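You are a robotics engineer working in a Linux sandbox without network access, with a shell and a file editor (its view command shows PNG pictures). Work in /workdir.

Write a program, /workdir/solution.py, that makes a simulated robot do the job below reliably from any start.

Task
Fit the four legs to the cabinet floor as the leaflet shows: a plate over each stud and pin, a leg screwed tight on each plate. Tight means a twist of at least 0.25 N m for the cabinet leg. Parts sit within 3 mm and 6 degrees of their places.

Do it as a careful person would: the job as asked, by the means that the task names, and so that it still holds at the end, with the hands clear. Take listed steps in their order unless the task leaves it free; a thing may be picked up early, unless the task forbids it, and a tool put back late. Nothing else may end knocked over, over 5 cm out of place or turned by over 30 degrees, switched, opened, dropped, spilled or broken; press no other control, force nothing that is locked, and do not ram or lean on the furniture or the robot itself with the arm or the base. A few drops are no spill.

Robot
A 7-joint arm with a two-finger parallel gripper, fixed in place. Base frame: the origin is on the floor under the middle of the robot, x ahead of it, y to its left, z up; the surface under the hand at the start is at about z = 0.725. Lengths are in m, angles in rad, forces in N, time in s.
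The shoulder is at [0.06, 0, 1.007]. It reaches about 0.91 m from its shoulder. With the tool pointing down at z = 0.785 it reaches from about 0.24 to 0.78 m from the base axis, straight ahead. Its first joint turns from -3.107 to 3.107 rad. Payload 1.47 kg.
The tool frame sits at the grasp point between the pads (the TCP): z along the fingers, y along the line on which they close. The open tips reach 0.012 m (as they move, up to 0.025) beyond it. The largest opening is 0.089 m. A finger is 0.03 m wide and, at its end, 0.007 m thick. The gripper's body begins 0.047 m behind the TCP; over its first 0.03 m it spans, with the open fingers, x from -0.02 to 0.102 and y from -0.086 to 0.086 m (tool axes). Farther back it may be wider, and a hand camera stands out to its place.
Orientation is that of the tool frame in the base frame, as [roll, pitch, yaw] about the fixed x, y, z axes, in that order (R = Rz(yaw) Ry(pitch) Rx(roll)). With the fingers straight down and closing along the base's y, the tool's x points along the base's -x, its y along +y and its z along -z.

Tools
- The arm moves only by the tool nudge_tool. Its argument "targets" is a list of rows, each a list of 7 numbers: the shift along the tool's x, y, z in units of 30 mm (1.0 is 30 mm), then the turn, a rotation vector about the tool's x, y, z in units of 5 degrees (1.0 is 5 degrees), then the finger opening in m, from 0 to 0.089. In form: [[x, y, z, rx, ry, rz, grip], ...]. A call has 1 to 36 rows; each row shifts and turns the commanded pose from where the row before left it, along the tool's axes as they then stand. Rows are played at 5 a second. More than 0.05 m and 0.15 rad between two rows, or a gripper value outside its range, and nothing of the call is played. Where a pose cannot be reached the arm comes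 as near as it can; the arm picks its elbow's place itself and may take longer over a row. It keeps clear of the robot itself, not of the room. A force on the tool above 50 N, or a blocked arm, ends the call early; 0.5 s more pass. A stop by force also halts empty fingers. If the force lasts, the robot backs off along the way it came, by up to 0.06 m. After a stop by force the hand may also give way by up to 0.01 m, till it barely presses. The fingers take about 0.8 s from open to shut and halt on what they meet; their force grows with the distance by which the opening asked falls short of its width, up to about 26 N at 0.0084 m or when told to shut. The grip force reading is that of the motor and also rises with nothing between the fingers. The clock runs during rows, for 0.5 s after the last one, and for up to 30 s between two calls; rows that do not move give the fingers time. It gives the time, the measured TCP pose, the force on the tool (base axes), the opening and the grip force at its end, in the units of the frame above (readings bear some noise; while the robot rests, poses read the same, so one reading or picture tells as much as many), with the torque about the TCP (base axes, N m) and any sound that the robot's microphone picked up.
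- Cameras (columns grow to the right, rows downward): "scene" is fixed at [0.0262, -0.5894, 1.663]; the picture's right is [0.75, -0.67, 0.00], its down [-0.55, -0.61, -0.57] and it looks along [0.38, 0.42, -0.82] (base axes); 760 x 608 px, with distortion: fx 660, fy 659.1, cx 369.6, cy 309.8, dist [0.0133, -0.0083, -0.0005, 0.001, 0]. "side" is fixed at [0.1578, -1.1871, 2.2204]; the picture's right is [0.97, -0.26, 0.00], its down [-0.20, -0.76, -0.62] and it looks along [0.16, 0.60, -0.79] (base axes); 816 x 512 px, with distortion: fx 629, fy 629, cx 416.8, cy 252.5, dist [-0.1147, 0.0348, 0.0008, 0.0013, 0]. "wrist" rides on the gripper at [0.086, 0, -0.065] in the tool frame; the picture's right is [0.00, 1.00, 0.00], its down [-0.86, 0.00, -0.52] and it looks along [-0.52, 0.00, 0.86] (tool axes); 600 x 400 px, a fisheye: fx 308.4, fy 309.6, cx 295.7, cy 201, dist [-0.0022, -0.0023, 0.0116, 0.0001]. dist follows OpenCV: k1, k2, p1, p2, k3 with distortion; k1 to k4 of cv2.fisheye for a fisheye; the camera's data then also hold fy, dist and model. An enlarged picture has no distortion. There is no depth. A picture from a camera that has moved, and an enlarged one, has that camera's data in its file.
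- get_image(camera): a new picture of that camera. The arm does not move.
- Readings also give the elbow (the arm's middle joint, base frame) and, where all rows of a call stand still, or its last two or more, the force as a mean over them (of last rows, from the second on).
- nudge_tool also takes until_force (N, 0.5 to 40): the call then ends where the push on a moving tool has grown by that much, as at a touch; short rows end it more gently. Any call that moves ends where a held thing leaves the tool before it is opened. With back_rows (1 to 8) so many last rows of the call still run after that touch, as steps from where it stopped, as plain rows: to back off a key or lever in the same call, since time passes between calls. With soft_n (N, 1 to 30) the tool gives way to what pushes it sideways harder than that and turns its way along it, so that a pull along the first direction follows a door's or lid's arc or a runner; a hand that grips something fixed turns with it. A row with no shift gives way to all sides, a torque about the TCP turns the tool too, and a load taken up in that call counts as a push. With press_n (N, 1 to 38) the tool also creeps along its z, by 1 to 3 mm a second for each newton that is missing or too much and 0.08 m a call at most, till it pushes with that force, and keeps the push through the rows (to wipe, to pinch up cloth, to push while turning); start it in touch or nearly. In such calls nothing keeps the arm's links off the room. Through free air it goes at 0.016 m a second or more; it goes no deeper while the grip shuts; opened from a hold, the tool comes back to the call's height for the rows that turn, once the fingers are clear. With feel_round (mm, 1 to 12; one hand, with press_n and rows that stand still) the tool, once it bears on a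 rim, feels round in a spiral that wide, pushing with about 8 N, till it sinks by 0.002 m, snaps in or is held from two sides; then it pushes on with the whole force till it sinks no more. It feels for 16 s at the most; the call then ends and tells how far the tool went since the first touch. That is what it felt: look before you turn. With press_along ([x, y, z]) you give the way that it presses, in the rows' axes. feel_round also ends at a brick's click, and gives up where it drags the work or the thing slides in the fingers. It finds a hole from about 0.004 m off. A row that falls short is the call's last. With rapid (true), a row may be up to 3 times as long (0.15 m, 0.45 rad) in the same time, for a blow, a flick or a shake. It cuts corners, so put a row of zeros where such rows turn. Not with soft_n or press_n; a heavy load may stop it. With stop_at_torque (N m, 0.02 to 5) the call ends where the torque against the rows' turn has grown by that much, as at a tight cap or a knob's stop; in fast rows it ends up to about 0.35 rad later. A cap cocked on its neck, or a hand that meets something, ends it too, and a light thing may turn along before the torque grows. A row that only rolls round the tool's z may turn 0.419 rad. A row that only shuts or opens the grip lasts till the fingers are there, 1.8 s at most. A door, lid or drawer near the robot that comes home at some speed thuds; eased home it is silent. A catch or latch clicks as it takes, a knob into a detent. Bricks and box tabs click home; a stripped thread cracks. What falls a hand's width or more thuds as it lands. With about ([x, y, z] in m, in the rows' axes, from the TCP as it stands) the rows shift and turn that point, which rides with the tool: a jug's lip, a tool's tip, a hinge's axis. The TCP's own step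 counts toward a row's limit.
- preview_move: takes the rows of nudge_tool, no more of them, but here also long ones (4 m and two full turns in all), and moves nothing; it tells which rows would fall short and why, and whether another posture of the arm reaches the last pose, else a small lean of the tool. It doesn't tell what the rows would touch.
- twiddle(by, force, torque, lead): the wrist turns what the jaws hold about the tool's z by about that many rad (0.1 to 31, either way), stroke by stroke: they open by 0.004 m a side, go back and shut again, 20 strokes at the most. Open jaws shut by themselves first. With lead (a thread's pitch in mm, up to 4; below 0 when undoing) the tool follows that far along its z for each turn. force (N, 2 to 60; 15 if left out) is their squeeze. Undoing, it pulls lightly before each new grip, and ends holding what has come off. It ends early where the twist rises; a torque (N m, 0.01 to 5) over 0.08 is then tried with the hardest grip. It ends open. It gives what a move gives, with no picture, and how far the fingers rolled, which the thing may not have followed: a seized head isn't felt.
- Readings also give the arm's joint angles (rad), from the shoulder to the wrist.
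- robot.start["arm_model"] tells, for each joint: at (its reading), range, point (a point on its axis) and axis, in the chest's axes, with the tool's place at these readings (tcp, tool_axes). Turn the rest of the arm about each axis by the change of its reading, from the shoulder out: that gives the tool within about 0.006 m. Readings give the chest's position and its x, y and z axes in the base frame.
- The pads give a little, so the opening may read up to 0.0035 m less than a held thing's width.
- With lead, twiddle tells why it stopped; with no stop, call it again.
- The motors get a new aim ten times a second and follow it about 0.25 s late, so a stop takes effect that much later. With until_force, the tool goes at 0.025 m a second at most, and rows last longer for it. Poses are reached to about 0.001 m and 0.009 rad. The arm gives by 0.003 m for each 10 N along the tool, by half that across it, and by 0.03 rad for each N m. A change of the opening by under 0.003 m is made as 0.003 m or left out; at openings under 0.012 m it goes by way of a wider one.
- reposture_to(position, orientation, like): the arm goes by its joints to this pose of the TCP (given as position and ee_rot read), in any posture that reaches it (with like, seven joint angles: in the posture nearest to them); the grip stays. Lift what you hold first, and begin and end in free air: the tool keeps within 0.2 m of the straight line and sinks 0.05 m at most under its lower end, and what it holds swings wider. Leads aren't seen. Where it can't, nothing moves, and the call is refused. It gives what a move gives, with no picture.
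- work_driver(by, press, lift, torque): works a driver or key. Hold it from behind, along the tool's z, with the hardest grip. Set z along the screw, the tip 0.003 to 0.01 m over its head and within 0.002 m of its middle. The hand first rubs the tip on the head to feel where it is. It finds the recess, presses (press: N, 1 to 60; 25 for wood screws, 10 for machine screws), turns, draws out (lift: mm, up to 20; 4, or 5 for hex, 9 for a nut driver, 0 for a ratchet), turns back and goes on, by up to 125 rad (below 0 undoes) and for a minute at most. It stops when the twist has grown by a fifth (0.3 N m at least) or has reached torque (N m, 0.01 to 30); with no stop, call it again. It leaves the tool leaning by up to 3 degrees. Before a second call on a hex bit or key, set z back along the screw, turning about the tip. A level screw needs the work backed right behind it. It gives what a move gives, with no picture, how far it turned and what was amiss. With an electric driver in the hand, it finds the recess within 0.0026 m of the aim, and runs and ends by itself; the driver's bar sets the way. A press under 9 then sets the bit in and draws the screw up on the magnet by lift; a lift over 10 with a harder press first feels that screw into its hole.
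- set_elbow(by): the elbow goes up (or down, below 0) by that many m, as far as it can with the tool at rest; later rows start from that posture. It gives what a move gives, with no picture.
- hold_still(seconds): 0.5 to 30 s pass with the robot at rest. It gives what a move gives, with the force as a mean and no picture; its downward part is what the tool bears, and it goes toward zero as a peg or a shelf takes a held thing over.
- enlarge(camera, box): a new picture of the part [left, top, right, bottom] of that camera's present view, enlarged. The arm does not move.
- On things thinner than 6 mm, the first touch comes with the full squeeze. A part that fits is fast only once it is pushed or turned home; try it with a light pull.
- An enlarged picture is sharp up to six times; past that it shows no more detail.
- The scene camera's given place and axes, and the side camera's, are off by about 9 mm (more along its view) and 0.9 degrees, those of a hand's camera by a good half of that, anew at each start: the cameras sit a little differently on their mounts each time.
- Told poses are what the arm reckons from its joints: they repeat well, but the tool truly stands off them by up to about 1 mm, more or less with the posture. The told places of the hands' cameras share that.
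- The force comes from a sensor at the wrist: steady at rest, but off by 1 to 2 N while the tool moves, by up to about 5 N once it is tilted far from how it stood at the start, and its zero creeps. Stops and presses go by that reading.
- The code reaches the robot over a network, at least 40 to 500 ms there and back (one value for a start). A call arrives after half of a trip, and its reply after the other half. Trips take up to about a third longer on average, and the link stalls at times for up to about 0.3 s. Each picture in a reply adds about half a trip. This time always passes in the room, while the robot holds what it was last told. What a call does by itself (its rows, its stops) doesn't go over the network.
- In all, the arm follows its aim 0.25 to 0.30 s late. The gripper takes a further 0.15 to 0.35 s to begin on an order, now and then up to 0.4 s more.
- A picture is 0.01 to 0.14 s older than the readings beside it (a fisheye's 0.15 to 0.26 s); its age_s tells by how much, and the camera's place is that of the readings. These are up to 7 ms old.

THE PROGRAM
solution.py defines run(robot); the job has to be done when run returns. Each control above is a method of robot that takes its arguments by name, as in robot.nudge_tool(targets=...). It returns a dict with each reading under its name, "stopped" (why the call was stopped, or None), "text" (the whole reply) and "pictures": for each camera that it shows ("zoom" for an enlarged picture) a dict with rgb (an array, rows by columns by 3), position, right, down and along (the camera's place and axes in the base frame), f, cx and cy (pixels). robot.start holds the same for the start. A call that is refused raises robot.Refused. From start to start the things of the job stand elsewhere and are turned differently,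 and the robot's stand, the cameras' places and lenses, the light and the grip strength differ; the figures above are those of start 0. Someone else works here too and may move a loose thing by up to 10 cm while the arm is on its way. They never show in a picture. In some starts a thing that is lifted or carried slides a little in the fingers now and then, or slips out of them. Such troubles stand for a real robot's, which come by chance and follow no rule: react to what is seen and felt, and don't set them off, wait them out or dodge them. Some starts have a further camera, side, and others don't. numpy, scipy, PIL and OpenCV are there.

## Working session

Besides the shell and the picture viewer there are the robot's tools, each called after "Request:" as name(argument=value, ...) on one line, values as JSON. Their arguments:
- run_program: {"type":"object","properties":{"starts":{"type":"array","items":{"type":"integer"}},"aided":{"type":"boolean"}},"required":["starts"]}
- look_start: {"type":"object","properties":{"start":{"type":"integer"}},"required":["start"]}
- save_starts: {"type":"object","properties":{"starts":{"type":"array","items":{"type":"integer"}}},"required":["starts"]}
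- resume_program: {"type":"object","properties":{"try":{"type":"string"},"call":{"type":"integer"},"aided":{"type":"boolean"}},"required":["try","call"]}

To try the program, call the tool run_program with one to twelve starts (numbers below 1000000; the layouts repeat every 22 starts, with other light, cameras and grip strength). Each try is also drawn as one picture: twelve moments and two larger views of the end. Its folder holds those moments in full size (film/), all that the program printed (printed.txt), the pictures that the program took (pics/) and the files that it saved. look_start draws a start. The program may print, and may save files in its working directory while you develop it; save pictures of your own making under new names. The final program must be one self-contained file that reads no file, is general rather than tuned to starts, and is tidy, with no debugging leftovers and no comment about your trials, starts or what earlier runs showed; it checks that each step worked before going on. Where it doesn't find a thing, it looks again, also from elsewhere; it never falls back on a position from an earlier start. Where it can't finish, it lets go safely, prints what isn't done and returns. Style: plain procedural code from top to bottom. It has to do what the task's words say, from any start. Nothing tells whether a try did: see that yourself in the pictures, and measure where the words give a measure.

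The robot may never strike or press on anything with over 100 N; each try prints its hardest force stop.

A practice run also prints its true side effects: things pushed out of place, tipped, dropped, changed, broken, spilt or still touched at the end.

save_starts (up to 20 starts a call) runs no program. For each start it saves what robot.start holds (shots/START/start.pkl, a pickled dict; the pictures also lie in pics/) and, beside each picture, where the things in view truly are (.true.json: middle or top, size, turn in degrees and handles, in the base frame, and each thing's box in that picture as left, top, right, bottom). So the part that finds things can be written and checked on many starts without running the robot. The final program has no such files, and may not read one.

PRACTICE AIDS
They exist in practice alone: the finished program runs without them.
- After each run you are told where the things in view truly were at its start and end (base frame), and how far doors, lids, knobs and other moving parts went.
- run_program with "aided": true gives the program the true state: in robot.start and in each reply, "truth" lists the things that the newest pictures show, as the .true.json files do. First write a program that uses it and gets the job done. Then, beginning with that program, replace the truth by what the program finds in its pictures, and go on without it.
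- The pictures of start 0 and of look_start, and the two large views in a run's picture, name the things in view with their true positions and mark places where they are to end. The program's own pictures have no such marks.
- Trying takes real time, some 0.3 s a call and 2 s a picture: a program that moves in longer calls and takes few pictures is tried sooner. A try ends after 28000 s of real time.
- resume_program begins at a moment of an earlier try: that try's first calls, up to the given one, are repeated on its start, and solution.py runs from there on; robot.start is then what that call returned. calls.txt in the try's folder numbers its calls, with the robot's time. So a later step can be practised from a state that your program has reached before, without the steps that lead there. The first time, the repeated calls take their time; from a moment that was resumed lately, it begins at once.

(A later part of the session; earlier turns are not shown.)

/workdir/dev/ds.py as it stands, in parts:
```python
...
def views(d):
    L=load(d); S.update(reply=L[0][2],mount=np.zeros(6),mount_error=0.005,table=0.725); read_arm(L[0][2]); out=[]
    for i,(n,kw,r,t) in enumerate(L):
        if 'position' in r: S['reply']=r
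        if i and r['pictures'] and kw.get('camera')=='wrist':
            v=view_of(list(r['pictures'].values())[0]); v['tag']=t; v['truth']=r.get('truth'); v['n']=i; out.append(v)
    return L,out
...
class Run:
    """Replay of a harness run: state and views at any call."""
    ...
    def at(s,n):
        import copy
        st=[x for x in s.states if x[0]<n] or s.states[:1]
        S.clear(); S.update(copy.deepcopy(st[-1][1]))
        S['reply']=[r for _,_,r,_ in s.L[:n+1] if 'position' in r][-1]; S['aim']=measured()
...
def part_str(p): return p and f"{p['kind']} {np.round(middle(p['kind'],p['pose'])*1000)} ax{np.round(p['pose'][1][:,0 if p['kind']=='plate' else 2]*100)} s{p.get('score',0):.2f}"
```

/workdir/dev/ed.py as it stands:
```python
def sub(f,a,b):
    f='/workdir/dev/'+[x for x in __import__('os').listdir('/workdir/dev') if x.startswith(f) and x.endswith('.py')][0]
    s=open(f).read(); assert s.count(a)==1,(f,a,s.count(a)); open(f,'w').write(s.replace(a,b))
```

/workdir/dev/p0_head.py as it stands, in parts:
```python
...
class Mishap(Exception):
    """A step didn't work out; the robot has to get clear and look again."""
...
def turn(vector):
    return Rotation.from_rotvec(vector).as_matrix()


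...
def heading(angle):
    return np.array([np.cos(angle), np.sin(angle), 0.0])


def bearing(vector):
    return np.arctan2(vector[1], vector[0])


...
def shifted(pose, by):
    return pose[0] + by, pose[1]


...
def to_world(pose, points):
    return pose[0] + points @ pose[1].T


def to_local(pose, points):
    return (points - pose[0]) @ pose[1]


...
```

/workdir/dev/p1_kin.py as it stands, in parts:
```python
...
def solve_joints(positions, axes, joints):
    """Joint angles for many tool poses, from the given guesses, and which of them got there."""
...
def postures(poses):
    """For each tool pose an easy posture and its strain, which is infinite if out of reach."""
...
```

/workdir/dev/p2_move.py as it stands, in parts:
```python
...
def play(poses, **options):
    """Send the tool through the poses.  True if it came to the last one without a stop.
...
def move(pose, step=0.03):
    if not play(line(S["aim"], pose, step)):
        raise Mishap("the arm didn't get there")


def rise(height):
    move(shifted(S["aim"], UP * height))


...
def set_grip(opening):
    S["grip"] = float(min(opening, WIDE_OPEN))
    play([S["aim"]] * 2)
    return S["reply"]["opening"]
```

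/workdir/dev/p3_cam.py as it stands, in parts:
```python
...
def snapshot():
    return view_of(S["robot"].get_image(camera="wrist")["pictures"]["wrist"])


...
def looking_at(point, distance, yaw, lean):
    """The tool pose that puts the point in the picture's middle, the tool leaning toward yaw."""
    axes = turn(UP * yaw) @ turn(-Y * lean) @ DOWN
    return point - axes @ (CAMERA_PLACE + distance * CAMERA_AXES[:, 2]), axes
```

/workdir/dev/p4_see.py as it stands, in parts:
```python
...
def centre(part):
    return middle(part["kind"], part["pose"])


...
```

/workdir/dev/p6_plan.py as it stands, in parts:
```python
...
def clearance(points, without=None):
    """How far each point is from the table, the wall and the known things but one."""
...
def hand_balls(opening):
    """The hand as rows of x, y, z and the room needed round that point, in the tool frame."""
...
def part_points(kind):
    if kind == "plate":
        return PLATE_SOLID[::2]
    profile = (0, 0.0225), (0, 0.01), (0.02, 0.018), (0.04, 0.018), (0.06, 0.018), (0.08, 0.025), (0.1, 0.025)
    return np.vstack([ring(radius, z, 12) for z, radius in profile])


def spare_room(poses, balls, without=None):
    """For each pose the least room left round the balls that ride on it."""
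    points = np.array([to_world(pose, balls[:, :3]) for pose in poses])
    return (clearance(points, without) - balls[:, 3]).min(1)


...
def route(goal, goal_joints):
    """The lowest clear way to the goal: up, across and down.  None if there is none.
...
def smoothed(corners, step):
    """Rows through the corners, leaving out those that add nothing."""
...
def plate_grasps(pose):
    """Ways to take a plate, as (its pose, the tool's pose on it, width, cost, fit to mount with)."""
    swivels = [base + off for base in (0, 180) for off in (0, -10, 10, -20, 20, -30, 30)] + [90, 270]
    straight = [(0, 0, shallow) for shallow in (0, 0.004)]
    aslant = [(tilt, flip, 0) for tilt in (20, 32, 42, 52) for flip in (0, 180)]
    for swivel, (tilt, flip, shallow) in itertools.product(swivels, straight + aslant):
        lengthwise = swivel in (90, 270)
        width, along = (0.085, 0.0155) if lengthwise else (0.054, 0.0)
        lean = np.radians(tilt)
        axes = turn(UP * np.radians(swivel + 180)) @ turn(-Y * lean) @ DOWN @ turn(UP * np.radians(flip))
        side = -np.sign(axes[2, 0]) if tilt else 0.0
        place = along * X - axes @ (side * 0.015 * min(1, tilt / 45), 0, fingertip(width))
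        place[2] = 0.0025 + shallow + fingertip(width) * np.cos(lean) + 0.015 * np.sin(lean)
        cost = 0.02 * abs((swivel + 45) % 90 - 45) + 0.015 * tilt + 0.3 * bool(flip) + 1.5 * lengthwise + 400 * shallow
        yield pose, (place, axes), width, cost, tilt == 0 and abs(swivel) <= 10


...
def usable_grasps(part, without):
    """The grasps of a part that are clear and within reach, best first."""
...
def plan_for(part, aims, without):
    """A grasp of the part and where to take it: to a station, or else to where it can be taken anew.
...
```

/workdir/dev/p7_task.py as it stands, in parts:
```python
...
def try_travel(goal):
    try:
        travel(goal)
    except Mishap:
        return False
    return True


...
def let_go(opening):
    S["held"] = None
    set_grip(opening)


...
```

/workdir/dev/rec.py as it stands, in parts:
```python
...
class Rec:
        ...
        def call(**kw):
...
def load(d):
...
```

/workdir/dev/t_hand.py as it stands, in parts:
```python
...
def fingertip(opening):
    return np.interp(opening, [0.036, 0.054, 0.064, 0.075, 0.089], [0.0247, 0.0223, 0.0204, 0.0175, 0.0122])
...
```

```bash
cd /workdir; cat dev/harness.py dev/stub.py dev/nt.sh dev/ds.py dev/ed.py; ls runs
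```

```text
"""Development harness: runs the parts with logging to notes.txt."""
import sys,glob,time,pickle,traceback,os
os.environ['OMP_NUM_THREADS']='1'; os.environ['OPENBLAS_NUM_THREADS']='1'
sys.path.insert(0,'/workdir/dev')
import numpy as np, cv2
from rec import Rec
def source(): return ''.join(open(f).read() for f in sorted(glob.glob('/workdir/dev/p[0-9]_*.py')))
def main(robot,entry=None,src=None):
    cv2.setNumThreads(1)
    src=src or source(); open('program.py','w').write(src); g={}; exec(compile(src,'program.py','exec'),g)
    log=open('notes.txt','w',buffering=1); S=g['S']; t0=time.time()
    robot=Rec(robot,log); np.set_printoptions(precision=1,suppress=True,linewidth=200)
    def note(*a): print(f'[{robot.n} {time.time()-t0:.0f}s]',*a,file=log)
    def P(p): return None if p is None else f"{p[0]*1000} rv{g['Rotation'].from_matrix(p[1]).as_rotvec(degrees=True)}"
    def wrap(name,after=None,before=None):
        f=g[name]
        def w(*a,**k):
            if before: before(*a,**k)
            t=time.process_time(); r=f(*a,**k)
            if after: note(name,after(r,*a,**k),f'cpu{time.process_time()-t:.1f}')
            return r
        g[name]=w
    def state():
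        pickle.dump((robot.n,{k:v for k,v in S.items() if k not in('robot','reply')}),states); states.flush()
    states=open('states.pkl','wb'); last={}
    f0=g['fit']
    def fit(views,kind,*a,**k):
        r=f0(views,kind,*a,**k); last[kind]=r[1]; return r
    g['fit']=fit
    part=lambda p:p and f"{p['kind']} {g['middle'](p['kind'],p['pose'])*1000} ax{p['pose'][1][:,0 if p['kind']=='plate' else 2]*100} s{p.get('score',0):.2f}"
    wrap('calibrate',lambda r,i:f"{r} {S['mount']*1000}")
    wrap('solve_mount',lambda r,*a:f"misfit {r[1]*1000:.2f} {P(r[0])}")
    wrap('survey',lambda r,*a:'panel '+str(P(S.get('panel')))+' leaflet '+str(P(S.get('leaflet')))+''.join('\n      '+part(p) for p in S['loose']))
    wrap('next_move',lambda r,k:f"{part(r[0])} -> {r[2]['aim']} {r[2].get('station','')} {r[2]['pose'][0]*1000} costs {r[1]['cost']:.1f} {r[2]['cost']:.1f} w{r[1]['width']} o{r[1]['opening']:.3f} z{r[1]['tool'][1][:,2]*100}",lambda k:state())
    wrap("look_closer",lambda r,p:f"{part(p)} {r} z{p['pose'][1][:,2]*100}")
    wrap('look_at_part',lambda r,p:f"{part(r)} found {last.get(p['kind'],0):.2f}")
    wrap('look_in_hand',lambda r:f"{r} {S['held']['pose'][0]*1000} x{S['held']['pose'][1][:,0]*100} z{S['held']['pose'][1][:,2]*100} found {last[S['held']['kind']]:.2f}")
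    wrap('see_seat',lambda r,k,i:f"{P(r)} { {k:round(v,2) for k,v in last.items() if k in('station','stud','plate')} }")
    wrap('centre_over',lambda r,p,h:f"part off {(g['compose'](g['measured'](),S['held']['pose'])[0]-p[0])*1000} lag {(S['aim'][0]-g['measured']()[0])*1000}")
    wrap('feel_to',lambda r,p,*a,**k:f"left {r*1000:.1f} xy {(g['measured']()[0]-p[0])[:2]*1000} F{S['reply']['wrist_force']}")
    wrap('see_fitted',lambda r,k,i:f"{None if r is None else (r[0]-g['seat'](k,i)[0])*1000} ang {0 if r is None else g['angle_between'](r[1],g['seat'](k,i)[1]):.3f} {last[k]:.2f}")
    for n in g.get('TRACE',['take','set_down','mount','put_back','get_clear','screw_tight','return_to_leg']): wrap(n,None,lambda *a,n=n,**k:(note('>',n),setattr(robot,'tag',n)))
    g['print']=lambda *a:(note('PRINT',*a),'is fitted at' in a[0] or print(f'[{robot.n}]',*a))
    try: entry(g,robot) if entry else g['run'](robot)
    except Exception: note(traceback.format_exc()); print(traceback.format_exc()[-700:])
    note('END')

def restore(g,robot,run,n):
    """Put S as it was at the last decision before call n of an earlier try."""
    states=[]
    with open(f'/workdir/runs/{run}/states.pkl','rb') as f:
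        while True:
            try: states.append(pickle.load(f))
            except (EOFError,pickle.UnpicklingError): break
    S=g['S']; S['slack']=[]; S.update([x for x in states if x[0]<=n][-1][1]); S.update(robot=robot,reply=robot.start); S['aim']=g['measured']()
    from rec import load
    first=load(f'/workdir/runs/{run}')[0][2]
    robot.start=dict(robot.start,pictures=first['pictures'],arm_model=first['arm_model']); robot.n=n
    return S


def drops(chance=0.45,most=5):
    """entry that lets go of the carried part now and then, to practise the recovery"""
    def entry(g,robot):
        S=g['S']; rng=np.random.default_rng(int(abs(robot.start['position'][0]*1e4+robot.start['position'][1]*1e5))+SEED); count={'plate':0,'leg':0}; travel=g['travel']; play=g['play']; inside=[False]
        def travel2(goal,joints=None):
            inside[0]=robot.tag=='mount' and bool(S['held']) and count[S['held']['kind']]<most/2 and rng.random()<chance
            try: travel(goal,joints)
            finally: inside[0]=False
        def play2(poses,**k):
            if not inside[0]: return play(poses,**k)
            inside[0]=False; kind=S['held']['kind']; count[kind]+=1
            near=[i for i,p in enumerate(poses) if (np.abs(g['to_local'](S['panel'],p[0])[:2])<g['PANEL'][:2]/2+0.025).all()] or [len(poses)-1]
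            i=near[0] if rng.random()<0.4 else rng.choice(near); play(poses[:i+1])
            if i==len(poses)-1 or rng.random()<0.5: g['move'](g['shifted'](S['aim'],np.r_[rng.uniform(-0.015,0.015,2),0]+(0.05*S['aim'][1][:,0] if i==len(poses)-1 else 0)))
            S['held']=None; g['set_grip'](0.08); S['grip']=0; play([S['aim']]*3)
            raise g['Mishap'](f'practice drop of a {kind}')
        g['travel']=travel2; g['play']=play2
        g['run'](robot)
    return entry
SEED=0


def faults(plan):
    """entry that upsets the mounting at chosen moments; plan maps (kind, nth mount) to a fault's name"""
    def entry(g,robot):
        S=g['S']; count={'plate':0,'leg':0}; now=[None]; rng=np.random.default_rng(int(abs(robot.start['position'][0]*1e4+robot.start['position'][1]*1e5))+SEED)
        mount,centre_over,screw,is_caught,check=(g[n] for n in('mount','centre_over','screw_tight','is_caught','check_seated'))
        def drop(why):
            now[0]=None; S['held']=None; g['set_grip'](0.08); S['grip']=0; g['play']([S['aim']]*3); raise g['Mishap']('practice: '+why)
        def mount2(place):
            k=S['held']['kind']; count[k]+=1; now[0]=plan.get((k,count[k])); return mount(place)
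        def centre2(pose,height):
            centre_over(pose,height)
            if now[0]=='over': drop('let go over the stud')
            if now[0]=='off':
                g['move'](g['shifted'](S['aim'],0.003*g['heading'](rng.uniform(0,7))+0.006*g['UP'])); drop('let go beside the stud')
            if now[0]=='half':
                g['move'](g['shifted'](S['aim'],-0.008*g['UP']),0.001); drop('let go half way down')
        def screw2(i):
            if now[0]=='slack': now[0]=None; raise g['Mishap']('practice: screwing broken off')
            return screw(i)
        def check2(k,i):
            if now[0]=='check': now[0]=None; raise g['Mishap']('practice: check failed')
            return check(k,i)
        g.update(mount=mount2,centre_over=centre2,screw_tight=screw2,check_seated=check2)
        g['run'](robot)
    return entry


def stud_drops(kind,n):
    """entry that lets go of parts of one kind on the way in over the stud, n times, and ends when that kind is fitted"""
    def entry(g,robot):
        S=g['S']; rng=np.random.default_rng(int(abs(robot.start['position'][0]*1e4+robot.start['position'][1]*1e5))+SEED); left=[n]; centre_over=g['centre_over']; todo=g['left_to_do']
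        def centre2(pose,height):
            if S['held']['kind']!=kind or left[0]<=0 or rng.random()<0.15: return centre_over(pose,height)
            left[0]-=1; g['move'](g['shifted'](S['aim'],rng.uniform(0.002,0.03)*g['heading'](rng.uniform(0,7))+rng.uniform(0,0.008)*g['UP']))
            S['held']=None; g['set_grip'](0.08); S['grip']=0; g['play']([S['aim']]*3); S['failures']=-1; raise g['Mishap']('practice drop')
        g['centre_over']=centre2
        if kind=='plate': g['left_to_do']=lambda:[x for x in todo() if 'plate' in x]
        else: g['left_to_do']=lambda:todo() if left[0]>0 or S['failures'] or len(S['loose'])!=len(g['open_stations']('leg')) else []
        g['run'](robot)
    return entry
import sys; sys.path.insert(0,'/workdir/dev')
import harness
def run(robot): harness.main(robot)
#!/bin/bash
# nt.sh RUN FROM TO : notes between two call numbers
awk -v a=$2 -v b=$3 '/^\[/{n=substr($1,2)+0} /^  #/{m=substr($1,2)+0; if(m>=a&&m<=b&&($0~/stop|force|thud|REFUSED|short|left|block/)&&($0!~/until_/ || $0~/thud|left the|block/)) print substr($0,1,220); next} n>=a&&n<=b{print substr($0,1,170)}' /workdir/runs/$1/notes.txt | sed 's/np.float64//g; s/ cpu[0-9.]*//; s/  */ /g'
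import sys,os; sys.path.insert(0,'/workdir/dev'); sys.path.insert(0,'/workdir')
from rec import load; from mont import mont
import glob, numpy as np, cv2, time
np.set_printoptions(precision=4,suppress=True,linewidth=200)
for _f in sorted(glob.glob('/workdir/dev/p[0-9]_*.py')): exec(compile(open(_f).read(),_f,'exec'),globals())
STARTS=[0,1,2,3,5,8,11,12,13,15,16,17]
def views(d):
    L=load(d); S.update(reply=L[0][2],mount=np.zeros(6),mount_error=0.005,table=0.725); read_arm(L[0][2]); out=[]
    for i,(n,kw,r,t) in enumerate(L):
        if 'position' in r: S['reply']=r
        if i and r['pictures'] and kw.get('camera')=='wrist':
            v=view_of(list(r['pictures'].values())[0]); v['tag']=t; v['truth']=r.get('truth'); v['n']=i; out.append(v)
    return L,out
def true_pose(t):
    c=np.array(t['centre']); a=np.radians(t['yaw']); R=turn(UP*a)
    if 'plate' in t['name']: return 'plate',(c-R@MIDDLE['plate'],R)
    if 'panel' in t['name']: return 'panel',(np.r_[c[:2],0.743],R)
    if t['name']=='cabinet leg':
        R=R@turn(-Y*np.radians(t['tilt'])); return 'leg',(c-R@MIDDLE['leg'],R)
    return None,None
def draw(v,items,crop=None,gamma=0.7):
    im=(255*(v['rgb']/255)**gamma).astype(np.uint8)[...,::-1].copy(); k=2 if im.shape[0]<=600 else 1
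    im=cv2.resize(im,None,fx=k,fy=k,interpolation=cv2.INTER_CUBIC); allp=[]
    for kind,pose in items:
        P,N,_=outline(v,kind,pose)
        if not len(P): continue
        px=(project(v,P)+0.5)*k-0.5; allp.append(px)
        for p in px: cv2.circle(im,(int(p[0]*16),int(p[1]*16)),20,(0,0,255),-1,cv2.LINE_AA,4)
    if crop and allp:
        px=np.vstack(allp); a=np.maximum(px.min(0)-crop,0).astype(int); b=(px.max(0)+crop).astype(int); im=im[a[1]:b[1],a[0]:b[0]]
    return im
def calib(V):
    W=[v for v in V if v['tag']=='stud']; poses=[]
    for v in W:
        k,P=true_pose([t for t in v['truth'] if 'panel' in t['name']][0])
        u=P[1][:,0]*np.sign(P[1][1,0]); w=np.cross(UP,u); w*=np.sign(w[0])
        st=(P[0]-0.19*u-0.072*w,turn(UP*bearing(-u)))
        poses.append(fit([v],'station',slide_to_edges(v,'station',st,0.02),np.array([.005,.005,.01,0,0,0.05]),0.001)[0])
    p,e=solve_mount(W,poses); W=[mounted(v) for v in W]
    F=[fit([v],'station',p,np.array([.005,.005,.005,0,0,0.05]),0.001) for v in W]
    p,e=solve_mount(W,[f[0] for f in F]); S['mount_error']=0
    V[:]=[mounted(v) for v in V]
    return p,e,st,F
def report(parts,truth):
    out=[]; T=[true_pose(t) for t in truth]
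    for p in parts:
        k,P=min([t for t in T if t[0]==p['kind']],key=lambda t:gap(middle(*t),middle(p['kind'],p['pose'])))
        d=(middle(k,p['pose'])-middle(k,P))*1000; ax=0 if k=='plate' else 2
        a=np.degrees(np.arccos(np.clip(P[1][:,ax]@p['pose'][1][:,ax],-1,1)))
        out.append(f"{k[0]} {p['score']:.2f}/{p.get('m',0):.2f} d{np.hypot(*d[:2]):.0f} a{a:.0f}")
    return ' | '.join(out)

import pickle
class Run:
    """Replay of a harness run: state and views at any call."""
    def __init__(s,d):
        if '/' not in d: d='/workdir/runs/'+d
        s.L=load(d); s.states=[]
        with open(d+'/states.pkl','rb') as f:
            while True:
                try: s.states.append(pickle.load(f))
                except (EOFError,pickle.UnpicklingError): break
        s.notes=open(d+'/notes.txt').read()
    def at(s,n):
        import copy
        st=[x for x in s.states if x[0]<n] or s.states[:1]
        S.clear(); S.update(copy.deepcopy(st[-1][1]))
        S['reply']=[r for _,_,r,_ in s.L[:n+1] if 'position' in r][-1]; S['aim']=measured()
    def view(s,n):
        S['reply']=[r for _,_,r,_ in s.L[:n+1] if 'position' in r][-1]
        return view_of(list(s.L[n][2]['pictures'].values())[0])
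    def pics(s,lo,hi): return [i for i in range(lo,hi+1) if s.L[i][2]['pictures'] and s.L[i][0]=='get_image']
def part_str(p): return p and f"{p['kind']} {np.round(middle(p['kind'],p['pose'])*1000)} ax{np.round(p['pose'][1][:,0 if p['kind']=='plate' else 2]*100)} s{p.get('score',0):.2f}"
def sub(f,a,b):
    f='/workdir/dev/'+[x for x in __import__('os').listdir('/workdir/dev') if x.startswith(f) and x.endswith('.py')][0]
    s=open(f).read(); assert s.count(a)==1,(f,a,s.count(a)); open(f,'w').write(s.replace(a,b))
002_start0
003_start0
004_start0
005_start0
006_start0
006_start1
006_start11
006_start12
006_start13
006_start15
006_start16
006_start17
006_start2
006_start3
006_start5
006_start8
007_start0
007_start12
008_start0
008_start1
008_start10
008_start12
008_start2
008_start3
008_start4
008_start5
008_start6
008_start7
008_start8
008_start9
009_start0
010_start1
010_start11
010_start3
010_start4
010_start7
010_start8
011_start13
011_start14
011_start15
011_start16
011_start17
011_start18
012_start35
012_start36
013_start13
013_start14
013_start16
013_start17
014_start15
014_start18
015_start15
016_start18
016_start24
016_start27
016_start31
017_start23
017_start25
017_start26
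017_start40
```

```bash
cd /workdir/dev; cat rec.py; cat > t_post.py <<'E'
import sys,glob; sys.path.insert(0,'.')
from rec import load
import numpy as np
np.set_printoptions(precision=2,suppress=True,linewidth=200)
for d in sorted(glob.glob('../runs/01[0-9]_*')):
    try: L=load(d)
    except Exception as e: continue
    bad=False; prev=None; n_el=0; nb=0
    out=[]
    for i,(n,kw,r,t) in enumerate(L):
        if not isinstance(r,dict) or 'joint angles' not in r: continue
        q=np.array(r['joint angles']); n_el+=n=='set_elbow'
        b=abs(q[2])>1.3; nb+=b
        if b!=bad: out.append(f"   #{i} {n} {t} rows{len(kw.get('targets',[]))} {prev} -> {q} pos{np.array(r['position'])}")
        bad=b; prev=q
    print(d,len(L),'set_elbow',n_el,'bad',nb); print('\n'.join(out[:8]))
E
OMP_NUM_THREADS=1 python t_post.py 2>&1 | cut -c1-200 | grep -v '^$' | head -120
```

```text
import pickle, time, numpy as np, cv2
class Rec:
    """Development wrapper: logs every call and keeps the replies."""
    def __init__(s, robot, log):
        s._r=robot; s.start=robot.start; s.Refused=robot.Refused; s.n=0; s.log=log
        s.f=open('log.pkl','wb'); s.tag=''; s.dump('start',{},robot.start)
    def dump(s,name,kw,r):
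        r=dict(r,pictures={k:dict(p,rgb=cv2.imencode('.jpg',np.ascontiguousarray(p['rgb']),[1,97,cv2.IMWRITE_JPEG_SAMPLING_FACTOR,cv2.IMWRITE_JPEG_SAMPLING_FACTOR_444])[1]) for k,p in r['pictures'].items()})
        pickle.dump((name,kw,r,s.tag),s.f); s.f.flush()
    def __getattr__(s,name):
        fn=getattr(s._r,name)
        def call(**kw):
            t=time.time(); s.n+=1
            try: r=fn(**kw)
            except s.Refused as e:
                print(f'  #{s.n} {name} REFUSED {e}',file=s.log); raise
            s.dump(name,kw,r)
            k={a:(b if a!='targets' else len(b)) for a,b in kw.items() if a not in('like','position','orientation','camera')}
            std=('time_s','position','ee_rot','wrist_force','wrist_torque','opening','grip_force','joint angles','elbow','joints allow','chest','stopped','mean force')
            extra=[l[:150] for l in r['text'].split('\n') if not l.startswith(std)]
            k=','.join(f'{a[:6]}={b}' for a,b in k.items())
            if 'position' in r:
                print(f"  #{s.n} {name[:7]} {k} t={r['time_s']} p={r['position']} F={r['wrist_force']} o={r['opening']} q={np.round(r['joint angles'],1).tolist()} {(r['stopped'] or '')[:90]} {extra or ''} ({time.time()-t:.0f}s)",file=s.log)
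            else: print(f"  #{s.n} {name} {k} ({time.time()-t:.0f}s)",file=s.log)
            return r
        return call
def load(d):
    out=[]
    with open(d+'/log.pkl','rb') as f:
        while True:
            try: out.append(pickle.load(f))
            except (EOFError,pickle.UnpicklingError): return out
            for p in out[-1][2]['pictures'].values():
                if p['rgb'].ndim<3: p['rgb']=cv2.imdecode(p['rgb'],1)
../runs/010_start1 354 set_elbow 24 bad 56
   #0 start  rows0 None -> [ 1.58  1.07 -2.01  2.15  0.92  1.62  2.44] pos[0.46 0.03 0.99]
   #42 set_elbow mount rows0 [ 1.84  0.67 -1.35  2.29  0.87  0.91  1.5 ] -> [ 1.32  0.22 -0.78  2.34  0.26  0.66  1.93] pos[0.44 0.22 0.81]
   #54 nudge_tool take rows21 [ 1.28  0.09 -0.86  2.46  0.11  0.63  1.91] -> [ 1.31 -0.5  -2.04  2.1  -0.58  0.89  0.86] pos[ 0.4  -0.35  0.84]
   #84 nudge_tool mount rows36 [ 2.88 -0.82 -2.2   1.7  -0.76  1.03  2.42] -> [ 1.26  0.52 -0.93  1.8   0.34  0.87  1.76] pos[0.6  0.24 0.91]
../runs/010_start11 360 set_elbow 14 bad 0
../runs/010_start3 328 set_elbow 7 bad 0
../runs/010_start4 381 set_elbow 15 bad 0
../runs/010_start7 303 set_elbow 11 bad 0
../runs/010_start8 296 set_elbow 6 bad 0
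../runs/011_start13 608 set_elbow 44 bad 0
../runs/011_start14 471 set_elbow 45 bad 19
   #429 nudge_tool put_back rows6 [ 1.41  0.54 -0.57  2.39  0.13 -0.1   0.41] -> [ 2.14  0.19 -1.37  2.37 -0.16  0.31  0.53] pos[0.45 0.35 0.9 ]
   #451 nudge_tool mount rows31 [ 2.88 -0.76 -2.01  1.97 -0.84  0.99  1.24] -> [ 1.64  0.4  -1.    2.19  0.46  0.75  1.97] pos[0.44 0.29 0.83]
   #456 nudge_tool get_clear rows4 [ 1.69  0.35 -1.04  2.25  0.42  0.72  1.99] -> [ 2.02 -0.06 -1.34  2.13 -0.1   1.    2.36] pos[0.43 0.28 0.95]
   #458 nudge_tool get_clear rows24 [ 2.02 -0.05 -1.34  2.13 -0.09  1.    2.36] -> [ 2.06 -0.79 -0.93  2.2  -0.93  1.05  0.66] pos[0.39 0.35 1.09]
../runs/011_start15 824 set_elbow 81 bad 41
   #185 nudge_tool take rows31 [-0.68 -0.39 -0.11  2.27 -0.06  0.71  0.04] -> [-1.74 -0.67  2.59  1.75  0.15  0.4   0.49] pos[0.49 0.52 0.85]
   #235 nudge_tool get_clear rows36 [-2.98  1.    2.75  2.78 -0.56  0.83  0.42] -> [-0.26  0.4   1.06  1.84 -0.54  0.69  0.35] pos[0.54 0.4  0.99]
../runs/011_start16 468 set_elbow 43 bad 0
../runs/011_start17 701 set_elbow 71 bad 0
../runs/011_start18 534 set_elbow 57 bad 0
../runs/013_start13 451 set_elbow 16 bad 0
../runs/013_start14 616 set_elbow 76 bad 24
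   #571 nudge_tool get_clear rows26 [-0.52  0.43  0.01  1.98  0.09 -0.12 -0.08] -> [-1.84  0.43  2.71  2.25 -0.31  0.75  0.23] pos[0.4  0.34 1.1 ]
   #605 nudge_tool get_clear rows30 [-2.95  0.99  2.89  2.98 -0.38  0.62  0.27] -> [-1.68  0.56  0.96  1.86 -0.69  0.73  0.44] pos[ 0.47 -0.45  0.89]
../runs/013_start16 511 set_elbow 25 bad 0
../runs/013_start17 542 set_elbow 23 bad 0
../runs/014_start15 946 set_elbow 141 bad 103
   #293 nudge_tool take rows31 [-0.6  -0.39 -0.18  2.27 -0.11  0.72  0.07] -> [-1.54 -0.67  2.48  1.8   0.1   0.44  0.73] pos[0.44 0.54 0.85]
   #342 nudge_tool get_clear rows35 [-3.01  0.57  2.38  2.24 -0.62  0.85  0.44] -> [-1.4  -1.01  0.43  2.77  0.6   0.84 -0.45] pos[ 0.27 -0.27  1.02]
   #356 set_elbow get_clear rows0 [-1.5  -1.61  0.96  1.72  1.91  1.78 -0.67] -> [-1.24 -0.73  1.63  1.74  1.04  0.94 -0.6 ] pos[0.53 0.44 1.04]
   #361 nudge_tool get_clear rows20 [-1.74 -0.33  2.07  1.8   0.48  0.67 -0.32] -> [-1.43  0.37  1.11  1.79 -0.53  0.69  0.34] pos[ 0.64 -0.28  1.04]
   #443 nudge_tool take rows36 [-0.84  1.09 -0.14  1.06  0.36  0.15 -0.24] -> [-0.93 -0.58  1.66  2.33  0.23  0.29  0.68] pos[0.49 0.33 0.93]
   #463 nudge_tool take rows24 [-0.35  0.16  1.36  1.09 -0.06  1.48  0.41] -> [ 1.02  0.95  0.48  1.15 -1.09  1.53  2.19] pos[0.38 0.56 0.85]
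   #585 nudge_tool get_clear rows2 [-0.37 -0.34  1.12  2.38  0.53  0.67 -0.43] -> [-0.68 -0.17  1.53  2.24  0.3   0.63 -0.21] pos[0.39 0.39 0.94]
   #588 nudge_tool get_clear rows20 [-0.68 -0.17  1.52  2.24  0.3   0.62 -0.21] -> [ 0.57 -0.21  0.24  2.93 -0.21 -0.44  0.17] pos[0.34 0.33 0.91]
../runs/014_start18 777 set_elbow 72 bad 0
../runs/015_start15 106 set_elbow 6 bad 0
../runs/016_start18 710 set_elbow 86 bad 47
   #271 nudge_tool get_clear rows24 [ 0.88  0.63  0.01  1.9   0.   -0.24 -0.01] -> [ 2.38  0.41 -2.55  2.71  0.45  0.51 -0.32] pos[ 0.44 -0.08  0.89]
   #332 set_elbow get_clear rows0 [ 1.59  0.6  -1.41  1.76  0.9   0.83 -0.55] -> [ 1.31  0.29 -0.95  1.81  0.39  0.64 -0.25] pos[0.64 0.28 1.04]
../runs/016_start24 633 set_elbow 30 bad 10
   #344 nudge_tool take rows2 [ 0.7  -0.17 -0.84  2.54 -3.08  0.02  2.89] -> [ 1.18 -0.14 -1.31  2.57 -3.08  0.14  2.89] pos[ 0.47 -0.03  0.83]
   #349 nudge_tool set_down rows36 [ 1.26 -0.34 -1.52  2.61 -2.68  0.19  2.26] -> [ 0.76  0.5  -0.59  1.95 -0.35  1.35  0.64] pos[ 0.48 -0.03  0.85]
   #408 nudge_tool take rows36 [-0.81  0.54  0.2   1.64 -0.14  1.47 -0.03] -> [-2.41  0.35  1.49  2.47 -2.93  0.03  2.4 ] pos[ 0.38 -0.3   0.85]
   #413 nudge_tool take rows10 [-2.35  0.38  1.46  2.58 -2.9   0.17  2.38] -> [-2.19  0.61  1.2   2.6  -2.84  0.35  2.1 ] pos[ 0.38 -0.26  0.77]
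   #416 nudge_tool take rows2 [-2.15  0.66  1.15  2.6  -2.86  0.39  2.09] -> [-2.41  0.5   1.46  2.61 -2.7   0.21  2.06] pos[ 0.38 -0.26  0.82]
   #417 nudge_tool set_down rows36 [-2.41  0.5   1.46  2.61 -2.7   0.21  2.06] -> [-1.24  0.83  0.97  1.53 -0.95  1.83  0.79] pos[ 0.41 -0.35  0.87]
../runs/016_start27 511 set_elbow 18 bad 0
../runs/016_start31 670 set_elbow 45 bad 33
   #37 set_elbow  rows0 [-1.49 -1.6   0.97  1.72  1.9   1.76 -0.67] -> [-1.24 -0.72  1.64  1.74  1.03  0.93 -0.6 ] pos[0.53 0.44 1.04]
   #78 nudge_tool mount rows36 [-2.8  -0.81  2.04  1.87  0.86  1.03  2.43] -> [-1.38  0.12  0.9   2.05  0.12  0.78 -0.99] pos[ 0.55 -0.24  0.96]
   #612 nudge_tool take rows9 [-0.77 -0.28  0.97  2.62 -0.06  0.65  1.09] -> [-1.25 -0.54  1.44  2.62 -0.44  0.46  1.75] pos[ 0.47 -0.04  0.87]
   #613 set_elbow take rows0 [-1.25 -0.54  1.44  2.62 -0.44  0.46  1.75] -> [-1.   -0.16  1.18  2.56 -0.98  0.71  2.13] pos[ 0.47 -0.03  0.87]
../runs/017_start23 1081 set_elbow 93 bad 2
   #1073 nudge_tool get_clear rows34 [ 0.55  0.54  0.02  2.06  0.04 -0.32 -0.04] -> [ 1.66 -0.34 -2.6   1.98 -0.3   0.58  0.21] pos[ 0.39 -0.49  0.89]
   #1076 nudge_tool get_clear rows33 [ 1.66 -0.34 -2.6   1.98 -0.3   0.58  0.21] -> [-0.27  0.29 -0.81  2.64 -0.35 -0.6   0.4 ] pos[ 0.35 -0.43  0.87]
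../runs/017_start25 538 set_elbow 41 bad 1
   #182 nudge_tool get_clear rows32 [ 0.22  0.09  0.25  2.32 -0.05  0.43  0.04] -> [ 1.68  0.57 -1.39  2.86 -0.6  -0.91  0.76] pos[0.45 0.2  0.85]
   #184 nudge_tool take rows29 [ 1.68  0.57 -1.39  2.86 -0.6  -0.91  0.76] -> [ 1.52  0.7  -1.07  1.84  0.17  1.08  1.76] pos[0.52 0.23 0.87]
../runs/017_start26 408 set_elbow 16 bad 0
../runs/017_start40 1206 set_elbow 139 bad 31
   #591 nudge_tool take rows29 [ 0.49  0.29  0.2   2.14 -0.09  0.71  2.32] -> [-2.   -0.33  1.79  2.84  0.48 -0.38  0.27] pos[ 0.44 -0.21  0.85]
   #623 set_elbow get_clear rows0 [-1.96  0.65  1.84  1.69  2.16 -1.22 -2.39] -> [-1.86  0.13  1.2   1.6   2.92 -0.95 -2.97] pos[ 0.39 -0.34  1.1 ]
   #638 nudge_tool get_clear rows36 [ 1.43 -0.47 -0.32  2.3   2.79 -0.78 -2.76] -> [ 3.06 -0.75 -1.52  1.34  1.98 -0.83 -2.58] pos[0.5  0.48 1.16]
   #639 nudge_tool get_clear rows36 [ 3.06 -0.75 -1.52  1.34  1.98 -0.83 -2.58] -> [ 2.9  -0.64 -1.2   1.1   1.86 -0.9  -2.8 ] pos[0.51 0.39 1.37]
   #640 nudge_tool get_clear rows14 [ 2.9  -0.64 -1.2   1.1   1.86 -0.9  -2.8 ] -> [ 3.06 -1.01 -1.56  1.05  1.76 -1.38 -2.57] pos[0.62 0.27 1.05]
   #641 nudge_tool get_clear rows36 [ 3.06 -1.01 -1.56  1.05  1.76 -1.38 -2.57] -> [ 2.07 -0.48 -1.04  0.95  1.68 -0.63 -2.68] pos[0.6  0.   1.58]
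   #642 nudge_tool get_clear rows20 [ 2.07 -0.48 -1.04  0.95  1.68 -0.63 -2.68] -> [ 2.31 -1.03 -1.66  0.78  1.79 -1.39 -2.71] pos[ 0.63 -0.28  1.04]
   #645 nudge_tool get_clear rows36 [ 2.31 -1.03 -1.66  0.79  1.79 -1.39 -2.7 ] -> [-0.01 -0.18 -0.32  1.42  0.9  -0.01 -1.13] pos[ 0.52 -0.26  1.61]
```

```bash
cd /workdir/dev; export OMP_NUM_THREADS=1 OPENBLAS_NUM_THREADS=1; cat > /tmp/e.py <<'E'
from ed import sub
sub('p6','''def travel(goal, joints=None):
    """Move through free air to the goal, arriving in a posture like the given one."""
    if joints is None:
        joints = postures([goal])[0][0]
    joints, reached = solve_joints(goal[0][None], goal[1][None], joints[None])
    way = route(goal, joints[0]) if reached[0] else None
    if way is None:
        raise Mishap("there is no clear way")
    if way and not play(way):
        raise Mishap("the arm didn't get there")
    if abs(S["reply"]["joint angles"][2] - joints[0, 2]) > 0.4:
        call("set_elbow", by=0.2)
''','''def over_table(reach, height, azimuth):
    """The tool pose from which the camera looks straight down at this place round the shoulder."""
    return looking_at(np.r_[S["shoulder"][:2], TABLE_HEIGHT] + reach * heading(azimuth), height, azimuth, 0.545)


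def is_wound_up():
    """Whether the upper arm or the forearm has rolled over, so that the joints near their ends."""
    joints = S["reply"]["joint angles"]
    return abs(joints[2]) > 1.25 or abs(joints[4]) > 2.3


def unwind():
    """Draw the empty hand up into free air and, if the arm can, take an easy posture there."""
    position, axes = over_table(0.52, 0.45, bearing(S["aim"][0] - S["shoulder"]))
    with contextlib.suppress(Mishap):
        rise(np.clip(TABLE_HEIGHT + 0.22 - S["aim"][0][2], 0.0, 0.15))
        move((position, S["aim"][1]))
        call("reposture_to", position=position.tolist(), orientation=Rotation.from_matrix(axes).as_euler("xyz").tolist(),
             like=postures([(position, axes)])[0][0].tolist())


def travel(goal, joints=None):
    """Move through free air to the goal, arriving in a posture like the given one."""
    if joints is None:
        joints = postures([goal])[0][0]
    (joints,), (reached,) = solve_joints(goal[0][None], goal[1][None], joints[None])
    for _ in range(2):
        if is_wound_up() and not S["held"]:
            unwind()
        way = route(goal, joints) if reached else None
        if way is None:
            raise Mishap("there is no clear way")
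        if way and not play(way):
            raise Mishap("the arm didn't get there")
        if abs(S["reply"]["joint angles"][2] - joints[2]) > 0.4:
            call("set_elbow", by=0.2)
        if S["held"] or not is_wound_up():
            return
''')
sub('p0','import itertools\n','import contextlib\nimport itertools\n')
sub('p7','''    views = []
    for reach, distance, azimuth in stops:
        spot = np.r_[S["shoulder"][:2], TABLE_HEIGHT] + reach * heading(azimuth)
        if try_travel(looking_at(spot, distance, azimuth, 0.545)):
            views.append(snapshot())
    return views
''','''    return [snapshot() for stop in stops if try_travel(over_table(*stop))]
''')
sub('p7','''    if not -0.004 < set_grip(0) - grasp["width"] < 0.007:
        let_go(grasp["opening"])
        raise Mishap(f"the fingers missed the {part['kind']}")
''','''    for opening in grasp["width"] - 0.012, 0:
        if not -0.004 < set_grip(opening) - grasp["width"] < 0.007:
            let_go(grasp["opening"])
            raise Mishap(f"the fingers missed the {part['kind']}")
''')
E
python /tmp/e.py 2>&1 || PYTHONPATH=. python /tmp/e.py
cat > /tmp/q.py <<'E'
from ds import *
R=Run('017_start40'); R.at(300)
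for st in SURVEYS+[[(0.52,0.45,0),(0.56,0.45,0),(0.6,0.45,0)]]:
    g=over_table(*st[0]); print(st[0],g[0],postures([g]))
print(S['arm']['range'])
E
PYTHONPATH=. python /tmp/q.py; ls ../runs/017_start40; ./nt.sh 017_start40 585 660 | cut -c1-200
```

```text
Traceback (most recent call last):
  File "/tmp/e.py", line 1, in <module>
    from ed import sub
ModuleNotFoundError: No module named 'ed'
calls.txt
film
film.png
log.pkl
notes.txt
pics
printed.txt
program.py
solution.py
states.pkl
[585 1098s] centre_over part off [ 0.2 -0.1 33.1] lag [-0.1 0.1 -0. ]
[586 1107s] feel_to left 5.0 xy [ 0. -0.1] F[-0.4, 0.2, -0.8]
[590 1110s] see_fitted [ 0. -0.3 0.8] ang 0.006 0.78
[590 1110s] PRINT A plate is fitted at corner 1.
[590 1110s] next_move leg [ 467.3 -245.5 748.8] ax[-64.1 76.7 3.6] s0.68 -> lying [ 757.3 -125.5 747. ] costs 0.7 1.8 w0.05 o0.074 z[ 43.7 -52.3 -73.2]
[590 1110s] > take
[593 1116s] look_at_part leg [ 467.5 -243.8 748.8] ax[-64.4 76.4 3.6] s0.83 found 0.88
[595 1118s] feel_to left -0.0 xy [-0.5 -0.5] F[0.0, -0.5, -0.5]
[596 1118s] feel_to left -0.1 xy [-0.1 -0.3] F[0.2, -0.5, -0.8]
[598 1121s] > set_down
[601 1128s] look_in_hand True [64.1 0.1 72. ] x[-70.2 0.5 71.2] z[-71.2 -0.1 -70.2] found 0.88
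[603 1132s] feel_to left 0.2 xy [ 0.4 -0.3] F[-0.1, -0.4, -2.4]
[604 1133s] feel_to left 14.9 xy [ 0.9 -0.2] F[0.3, -0.4, -1.2]
[606 1135s] PRINT Trouble: no plate can be seen and taken.
[606 1135s] > get_clear
 #638 nudge_t target=36 t=1457.3 p=[0.4968, 0.4752, 1.1578] F=[-0.4, 0.5, -3.1] o=0.0885 q=[3.1, -0.7, -1.5, 1.3, 2.0, -0.8, -2.6] ['out of reach, approached as far as the arm can: row 28 (row 28: joi
 #640 nudge_t target=14 t=1470.3 p=[0.6178, 0.2685, 1.0458] F=[-0.4, -1.0, -1.3] o=0.0885 q=[3.1, -1.0, -1.6, 1.1, 1.8, -1.4, -2.6] ['out of reach, approached as far as the arm can: row 14 (row 14: jo
[652 1278s] look_closer plate [453.8 -84.7 767.2] ax[ 1.9 -96.2 -27.1] s0.42 True z[100. 1.9 0.3]
[652 1278s] survey panel [515.7 120.8 743. ] rv[-0. 0. 90.2] leaflet [705. 177.5 725. ] rv[0. 0. 0.]
 leg [424.6 536.7 748.8] ax[ -9.4 -99.5 3.6] s0.68
 leg [ 710.9 -117.5 748.8] ax[-99.9 0.4 3.6] s0.67
 leg [558.2 612.8 748.8] ax[-24. -97. 3.6] s0.64
 leg [ 472.1 -389.3 748.8] ax[-98.4 17.7 3.6] s0.62
 plate [453.8 -84.7 767.2] ax[ 1.9 -96.2 -27.1] s0.42
[652 1278s] PRINT Trouble: no plate can be seen and taken.
[652 1278s] > get_clearTraceback (most recent call last):
  File "/tmp/q.py", line 1, in <module>
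    from ds import *
  File "/workdir/dev/ds.py", line 2, in <module>
    from rec import load; from mont import mont
    ^^^^^^^^^^^^^^^^^^^^
  File "/workdir/dev/rec.py", line 1, in <module>
    import pickle, time, numpy as np, cv2
ModuleNotFoundError: No module named 'cv2'
```

```bash
cd /workdir/dev; export OMP_NUM_THREADS=1 OPENBLAS_NUM_THREADS=1 PYTHONPATH=/workdir/dev:$PYTHONPATH; grep -c unwind p6_plan.py; python /tmp/q.py; head -5 ../runs/017_start40/calls.txt; sed -n '588,612p' ../runs/017_start40/calls.txt | cut -c1-150
```

```text
2
(0.52, 0.47, 0.8) [0.3947 0.3446 1.0948] (array([[ 0.8002, -0.3878,  0.    ,  2.2711, -0.0001,  0.7131,  0.0002]]), array([0.]))
(0.38, 0.4, -0.9) [ 0.2716 -0.2666  1.0248] (array([[-0.8998, -0.9254,  0.    ,  2.8006, -0.0001,  0.7213,  0.0002]]), array([0.3017]))
(0.68, 0.42, 0.75) [0.5285 0.4365 1.0448] (array([[ 0.7502,  0.1773,  0.    ,  1.8156, -0.0001,  0.6035,  0.0001]]), array([0.]))
(0.52, 0.45, 0) [0.5404 0.     1.0748] (array([[ 0.0002, -0.3794,  0.    ,  2.3216, -0.0001,  0.6542,  0.0002]]), array([0.]))
[[-3.0543  3.0543]
 [-2.0246  2.0595]
 [-3.0543  3.0543]
 [-0.0524  3.1591]
 [-3.0543  3.0543]
 [-1.6581  3.1067]
 [-3.0543  3.0543]]
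1 8.4 s nudge_tool
2 8.6 s get_image
3 11.1 s nudge_tool
4 11.3 s get_image
5 13.8 s nudge_tool
588 1300.1 s nudge_tool
589 1301.0 s nudge_tool
590 1301.1 s enlarge
591 1308.5 s nudge_tool
592 1309.7 s set_elbow
593 1309.8 s get_image
594 1311.2 s nudge_tool
595 1313.8 s nudge_tool
596 1315.3 s nudge_tool
597 1317.5 s nudge_tool
598 1318.9 s nudge_tool
599 1325.6 s nudge_tool
600 1326.8 s set_elbow
601 1326.9 s enlarge
602 1328.0 s nudge_tool
603 1330.9 s nudge_tool
604 1332.4 s nudge_tool
605 1334.1 s nudge_tool
606 1335.4 s nudge_tool
607 1337.2 s nudge_tool
608 1338.7 s nudge_tool
609 1347.0 s nudge_tool
610 1349.7 s nudge_tool
611 1351.2 s set_elbow
612 1351.3 s get_image
```

```bash
cd /workdir/dev; export OMP_NUM_THREADS=1 OPENBLAS_NUM_THREADS=1 PYTHONPATH=/workdir/dev:$PYTHONPATH; cat > /tmp/e.py <<'E'
from ed import sub
s=open('p6_plan.py').read()
a=s.index('def over_table('); b=s.index('def is_wound_up')
s=s[:a]+s[b:]
a=s.index('def unwind('); b=s.index('def travel(')
s=s[:a]+'''def unwind():
    """Draw the empty hand up into free air and, if the arm can, take an easy posture there."""
    azimuth = bearing(S["aim"][0] - S["shoulder"])
    wrist = S["shoulder"] + 0.54 * heading(azimuth) + 0.25 * UP
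    lifted = shifted(S["aim"], UP * np.clip(TABLE_HEIGHT + 0.22 - S["aim"][0][2], 0.0, 0.15))
    free, easy = ((wrist + 0.2 * axes[:, 2], axes) for axes in (lifted[1], turn(UP * azimuth) @ DOWN))
    way = smoothed([S["aim"], lifted, free], 0.03)
    if way and (spare_room(way, hand_balls(S["grip"])).min() < 0 or not play(way)):
        return
    with contextlib.suppress(Mishap):
        call("reposture_to", position=easy[0].tolist(), like=postures([easy])[0][0].tolist(),
             orientation=Rotation.from_matrix(easy[1]).as_euler("xyz").tolist())


'''+s[b:]
open('p6_plan.py','w').write(s)
sub('p7','''    return [snapshot() for stop in stops if try_travel(over_table(*stop))]
''','''    views = []
    for reach, distance, azimuth in stops:
        spot = np.r_[S["shoulder"][:2], TABLE_HEIGHT] + reach * heading(azimuth)
        if try_travel(looking_at(spot, distance, azimuth, 0.545)):
            views.append(snapshot())
    return views
''')
sub('p6','''    swivels = [base + off for base in (0, 180) for off in (0, -10, 10, -20, 20, -30, 30)] + [90, 270]
    straight = [(0, 0, shallow) for shallow in (0, 0.004)]
    aslant = [(tilt, flip, 0) for tilt in (20, 32, 42, 52) for flip in (0, 180)]
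    for swivel, (tilt, flip, shallow) in itertools.product(swivels, straight + aslant):
        lengthwise = swivel in (90, 270)
        width, along = (0.085, 0.0155) if lengthwise else (0.054, 0.0)
        lean = np.radians(tilt)
        axes = turn(UP * np.radians(swivel + 180)) @ turn(-Y * lean) @ DOWN @ turn(UP * np.radians(flip))
        side = -np.sign(axes[2, 0]) if tilt else 0.0
        place = along * X - axes @ (side * 0.015 * min(1, tilt / 45), 0, fingertip(width))
        place[2] = 0.0025 + shallow + fingertip(width) * np.cos(lean) + 0.015 * np.sin(lean)
        cost = 0.02 * abs((swivel + 45) % 90 - 45) + 0.015 * tilt + 0.3 * bool(flip) + 1.5 * lengthwise + 400 * shallow
        yield pose, (place, axes), width, cost, tilt == 0 and abs(swivel) <= 10
''','''    across = [(swivel, 0) for swivel in (0, -10, 10, -20, 20, -30, 30)]
    lengthwise = [(swivel, aside) for swivel in (90, 75, 105, 60, 120) for aside in (0, -0.006, 0.006)]
    straight = [(0, 0, shallow) for shallow in (0, 0.004)]
    aslant = [(tilt, flip, 0) for tilt in (20, 32, 42, 52) for flip in (0, 180)]
    for (swivel, aside), half_turn, (tilt, flip, shallow) in itertools.product(
            across + lengthwise, (0, 180), straight + aslant):
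        lean, closing = np.radians(tilt), heading(np.radians(swivel - 90))
        width, between_pads = 0.054, np.zeros(3)
        if swivel > 45:
            width = round(0.043 + 0.042 * closing[0], 3)
            between_pads = 0.021 * X - 0.0055 * closing + aside * np.cross(UP, closing)
        axes = turn(UP * np.radians(swivel + half_turn + 180)) @ turn(-Y * lean) @ DOWN @ turn(UP * np.radians(flip))
        side = -np.sign(axes[2, 0]) if tilt else 0.0
        place = between_pads - axes @ (side * 0.015 * min(1, tilt / 45), 0, fingertip(width))
        place[2] = 0.0025 + shallow + fingertip(width) * np.cos(lean) + 0.015 * np.sin(lean)
        cost = (0.02 * abs((swivel + 45) % 90 - 45) + 0.015 * tilt + 0.3 * bool(flip) + 1.5 * (swivel > 45)
                + 400 * shallow + 80 * abs(aside))
        yield pose, (place, axes), width, cost, tilt == half_turn == 0 and abs(swivel) <= 10
''')
E
python /tmp/e.py; cat > /tmp/q.py <<'E'
from ds import *
import re
R=Run('017_start23'); 
print([l[:150] for l in R.notes.split('\n') if 'Trouble' in l and 'practice' not in l])
for n in (800,900):
    R.at(n); p=[p for p in S['loose'] if p['kind']=='plate']; print(n,[part_str(x) for x in p])
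    for x in p:
        t=time.time(); G=usable_grasps(x,x); print(len(G),[(g['width'],round(g['cost'],1)) for g in G[:5]],time.time()-t)
        pl=plan_for(x,('station','lying'),x); print(pl and (pl[0]['width'],pl[1]['aim']),time.time()-t)
R=Run('017_start40'); R.at(700)
for x in S['loose']:
    if x['kind']=='plate':
        print(part_str(x),x['pose'][1]); G=usable_grasps(x,x); print(len(G))
        print(to_local(S['panel'],centre(x)), clearance(to_world(x['pose'],part_points('plate')),x).min())
print(S['fitted'])
E
python /tmp/q.py
```

```text
["[62 136s] PRINT Trouble: a plate isn't where it was.", "[79 174s] PRINT Trouble: a plate isn't where it was.", "[97 212s] PRINT Trouble: a plate isn't where it was.", '[152 315s] PRINT Trouble: the fingers missed the plate.', '[178 372s] PRINT Trouble: a plate slipped out of the fingers.', '[382 734s] PRINT Trouble: a plate slipped out of the fingers.', "[494 977s] PRINT Trouble: a plate isn't where it was.", "[533 1088s] PRINT Trouble: a plate isn't where it was.", "[573 1189s] PRINT Trouble: a plate isn't where it was.", "[647 1354s] PRINT Trouble: a plate isn't where it was.", '[721 1496s] PRINT Trouble: no plate can be seen and taken.', '[745 1543s] PRINT Trouble: the fingers missed the plate.', '[760 1574s] PRINT Trouble: no plate can be seen and taken.', '[776 1607s] PRINT Trouble: no plate can be seen and taken.', '[809 1695s] PRINT Trouble: no plate can be seen and taken.', '[845 1788s] PRINT Trouble: no plate can be seen and taken.', '[879 1873s] PRINT Trouble: no plate can be seen and taken.', '[912 1963s] PRINT Trouble: no plate can be seen and taken.', '[944 2049s] PRINT Trouble: no plate can be seen and taken.', '[977 2132s] PRINT Trouble: no plate can be seen and taken.', '[1011 2208s] PRINT Trouble: no plate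 can be seen and taken.', '[1043 2287s] PRINT Trouble: no plate can be seen and taken.', '[1078 2369s] PRINT Trouble: no plate can be seen and taken.']
800 ['plate [633. 190. 731.] ax[40. 92. -0.] s0.62']
41 [(np.float64(0.079), np.float64(2.5)), (np.float64(0.084), np.float64(2.8)), (np.float64(0.084), np.float64(2.9)), (np.float64(0.084), np.float64(3.0)), (np.float64(0.079), np.float64(3.2))] 0.22865891456604004
(np.float64(0.079), 'lying') 1.2900733947753906
900 ['plate [633. 191. 731.] ax[40. 92. -0.] s0.53']
41 [(np.float64(0.079), np.float64(2.8)), (np.float64(0.084), np.float64(2.9)), (np.float64(0.084), np.float64(3.0)), (np.float64(0.079), np.float64(3.3)), (np.float64(0.079), np.float64(3.4))] 0.2557516098022461
(np.float64(0.079), 'lying') 1.4681994915008545
plate [454. -85. 767.] ax[  2. -97. -26.] s0.36 [[ 0.0243 -0.008   0.9997]
 [-0.9653  0.2598  0.0256]
 [-0.26   -0.9656 -0.0014]]
5
[-0.2054  0.0626  0.0238] -0.0007943216274571279
[('plate', 1), ('plate', 2), ('plate', 0)]
```

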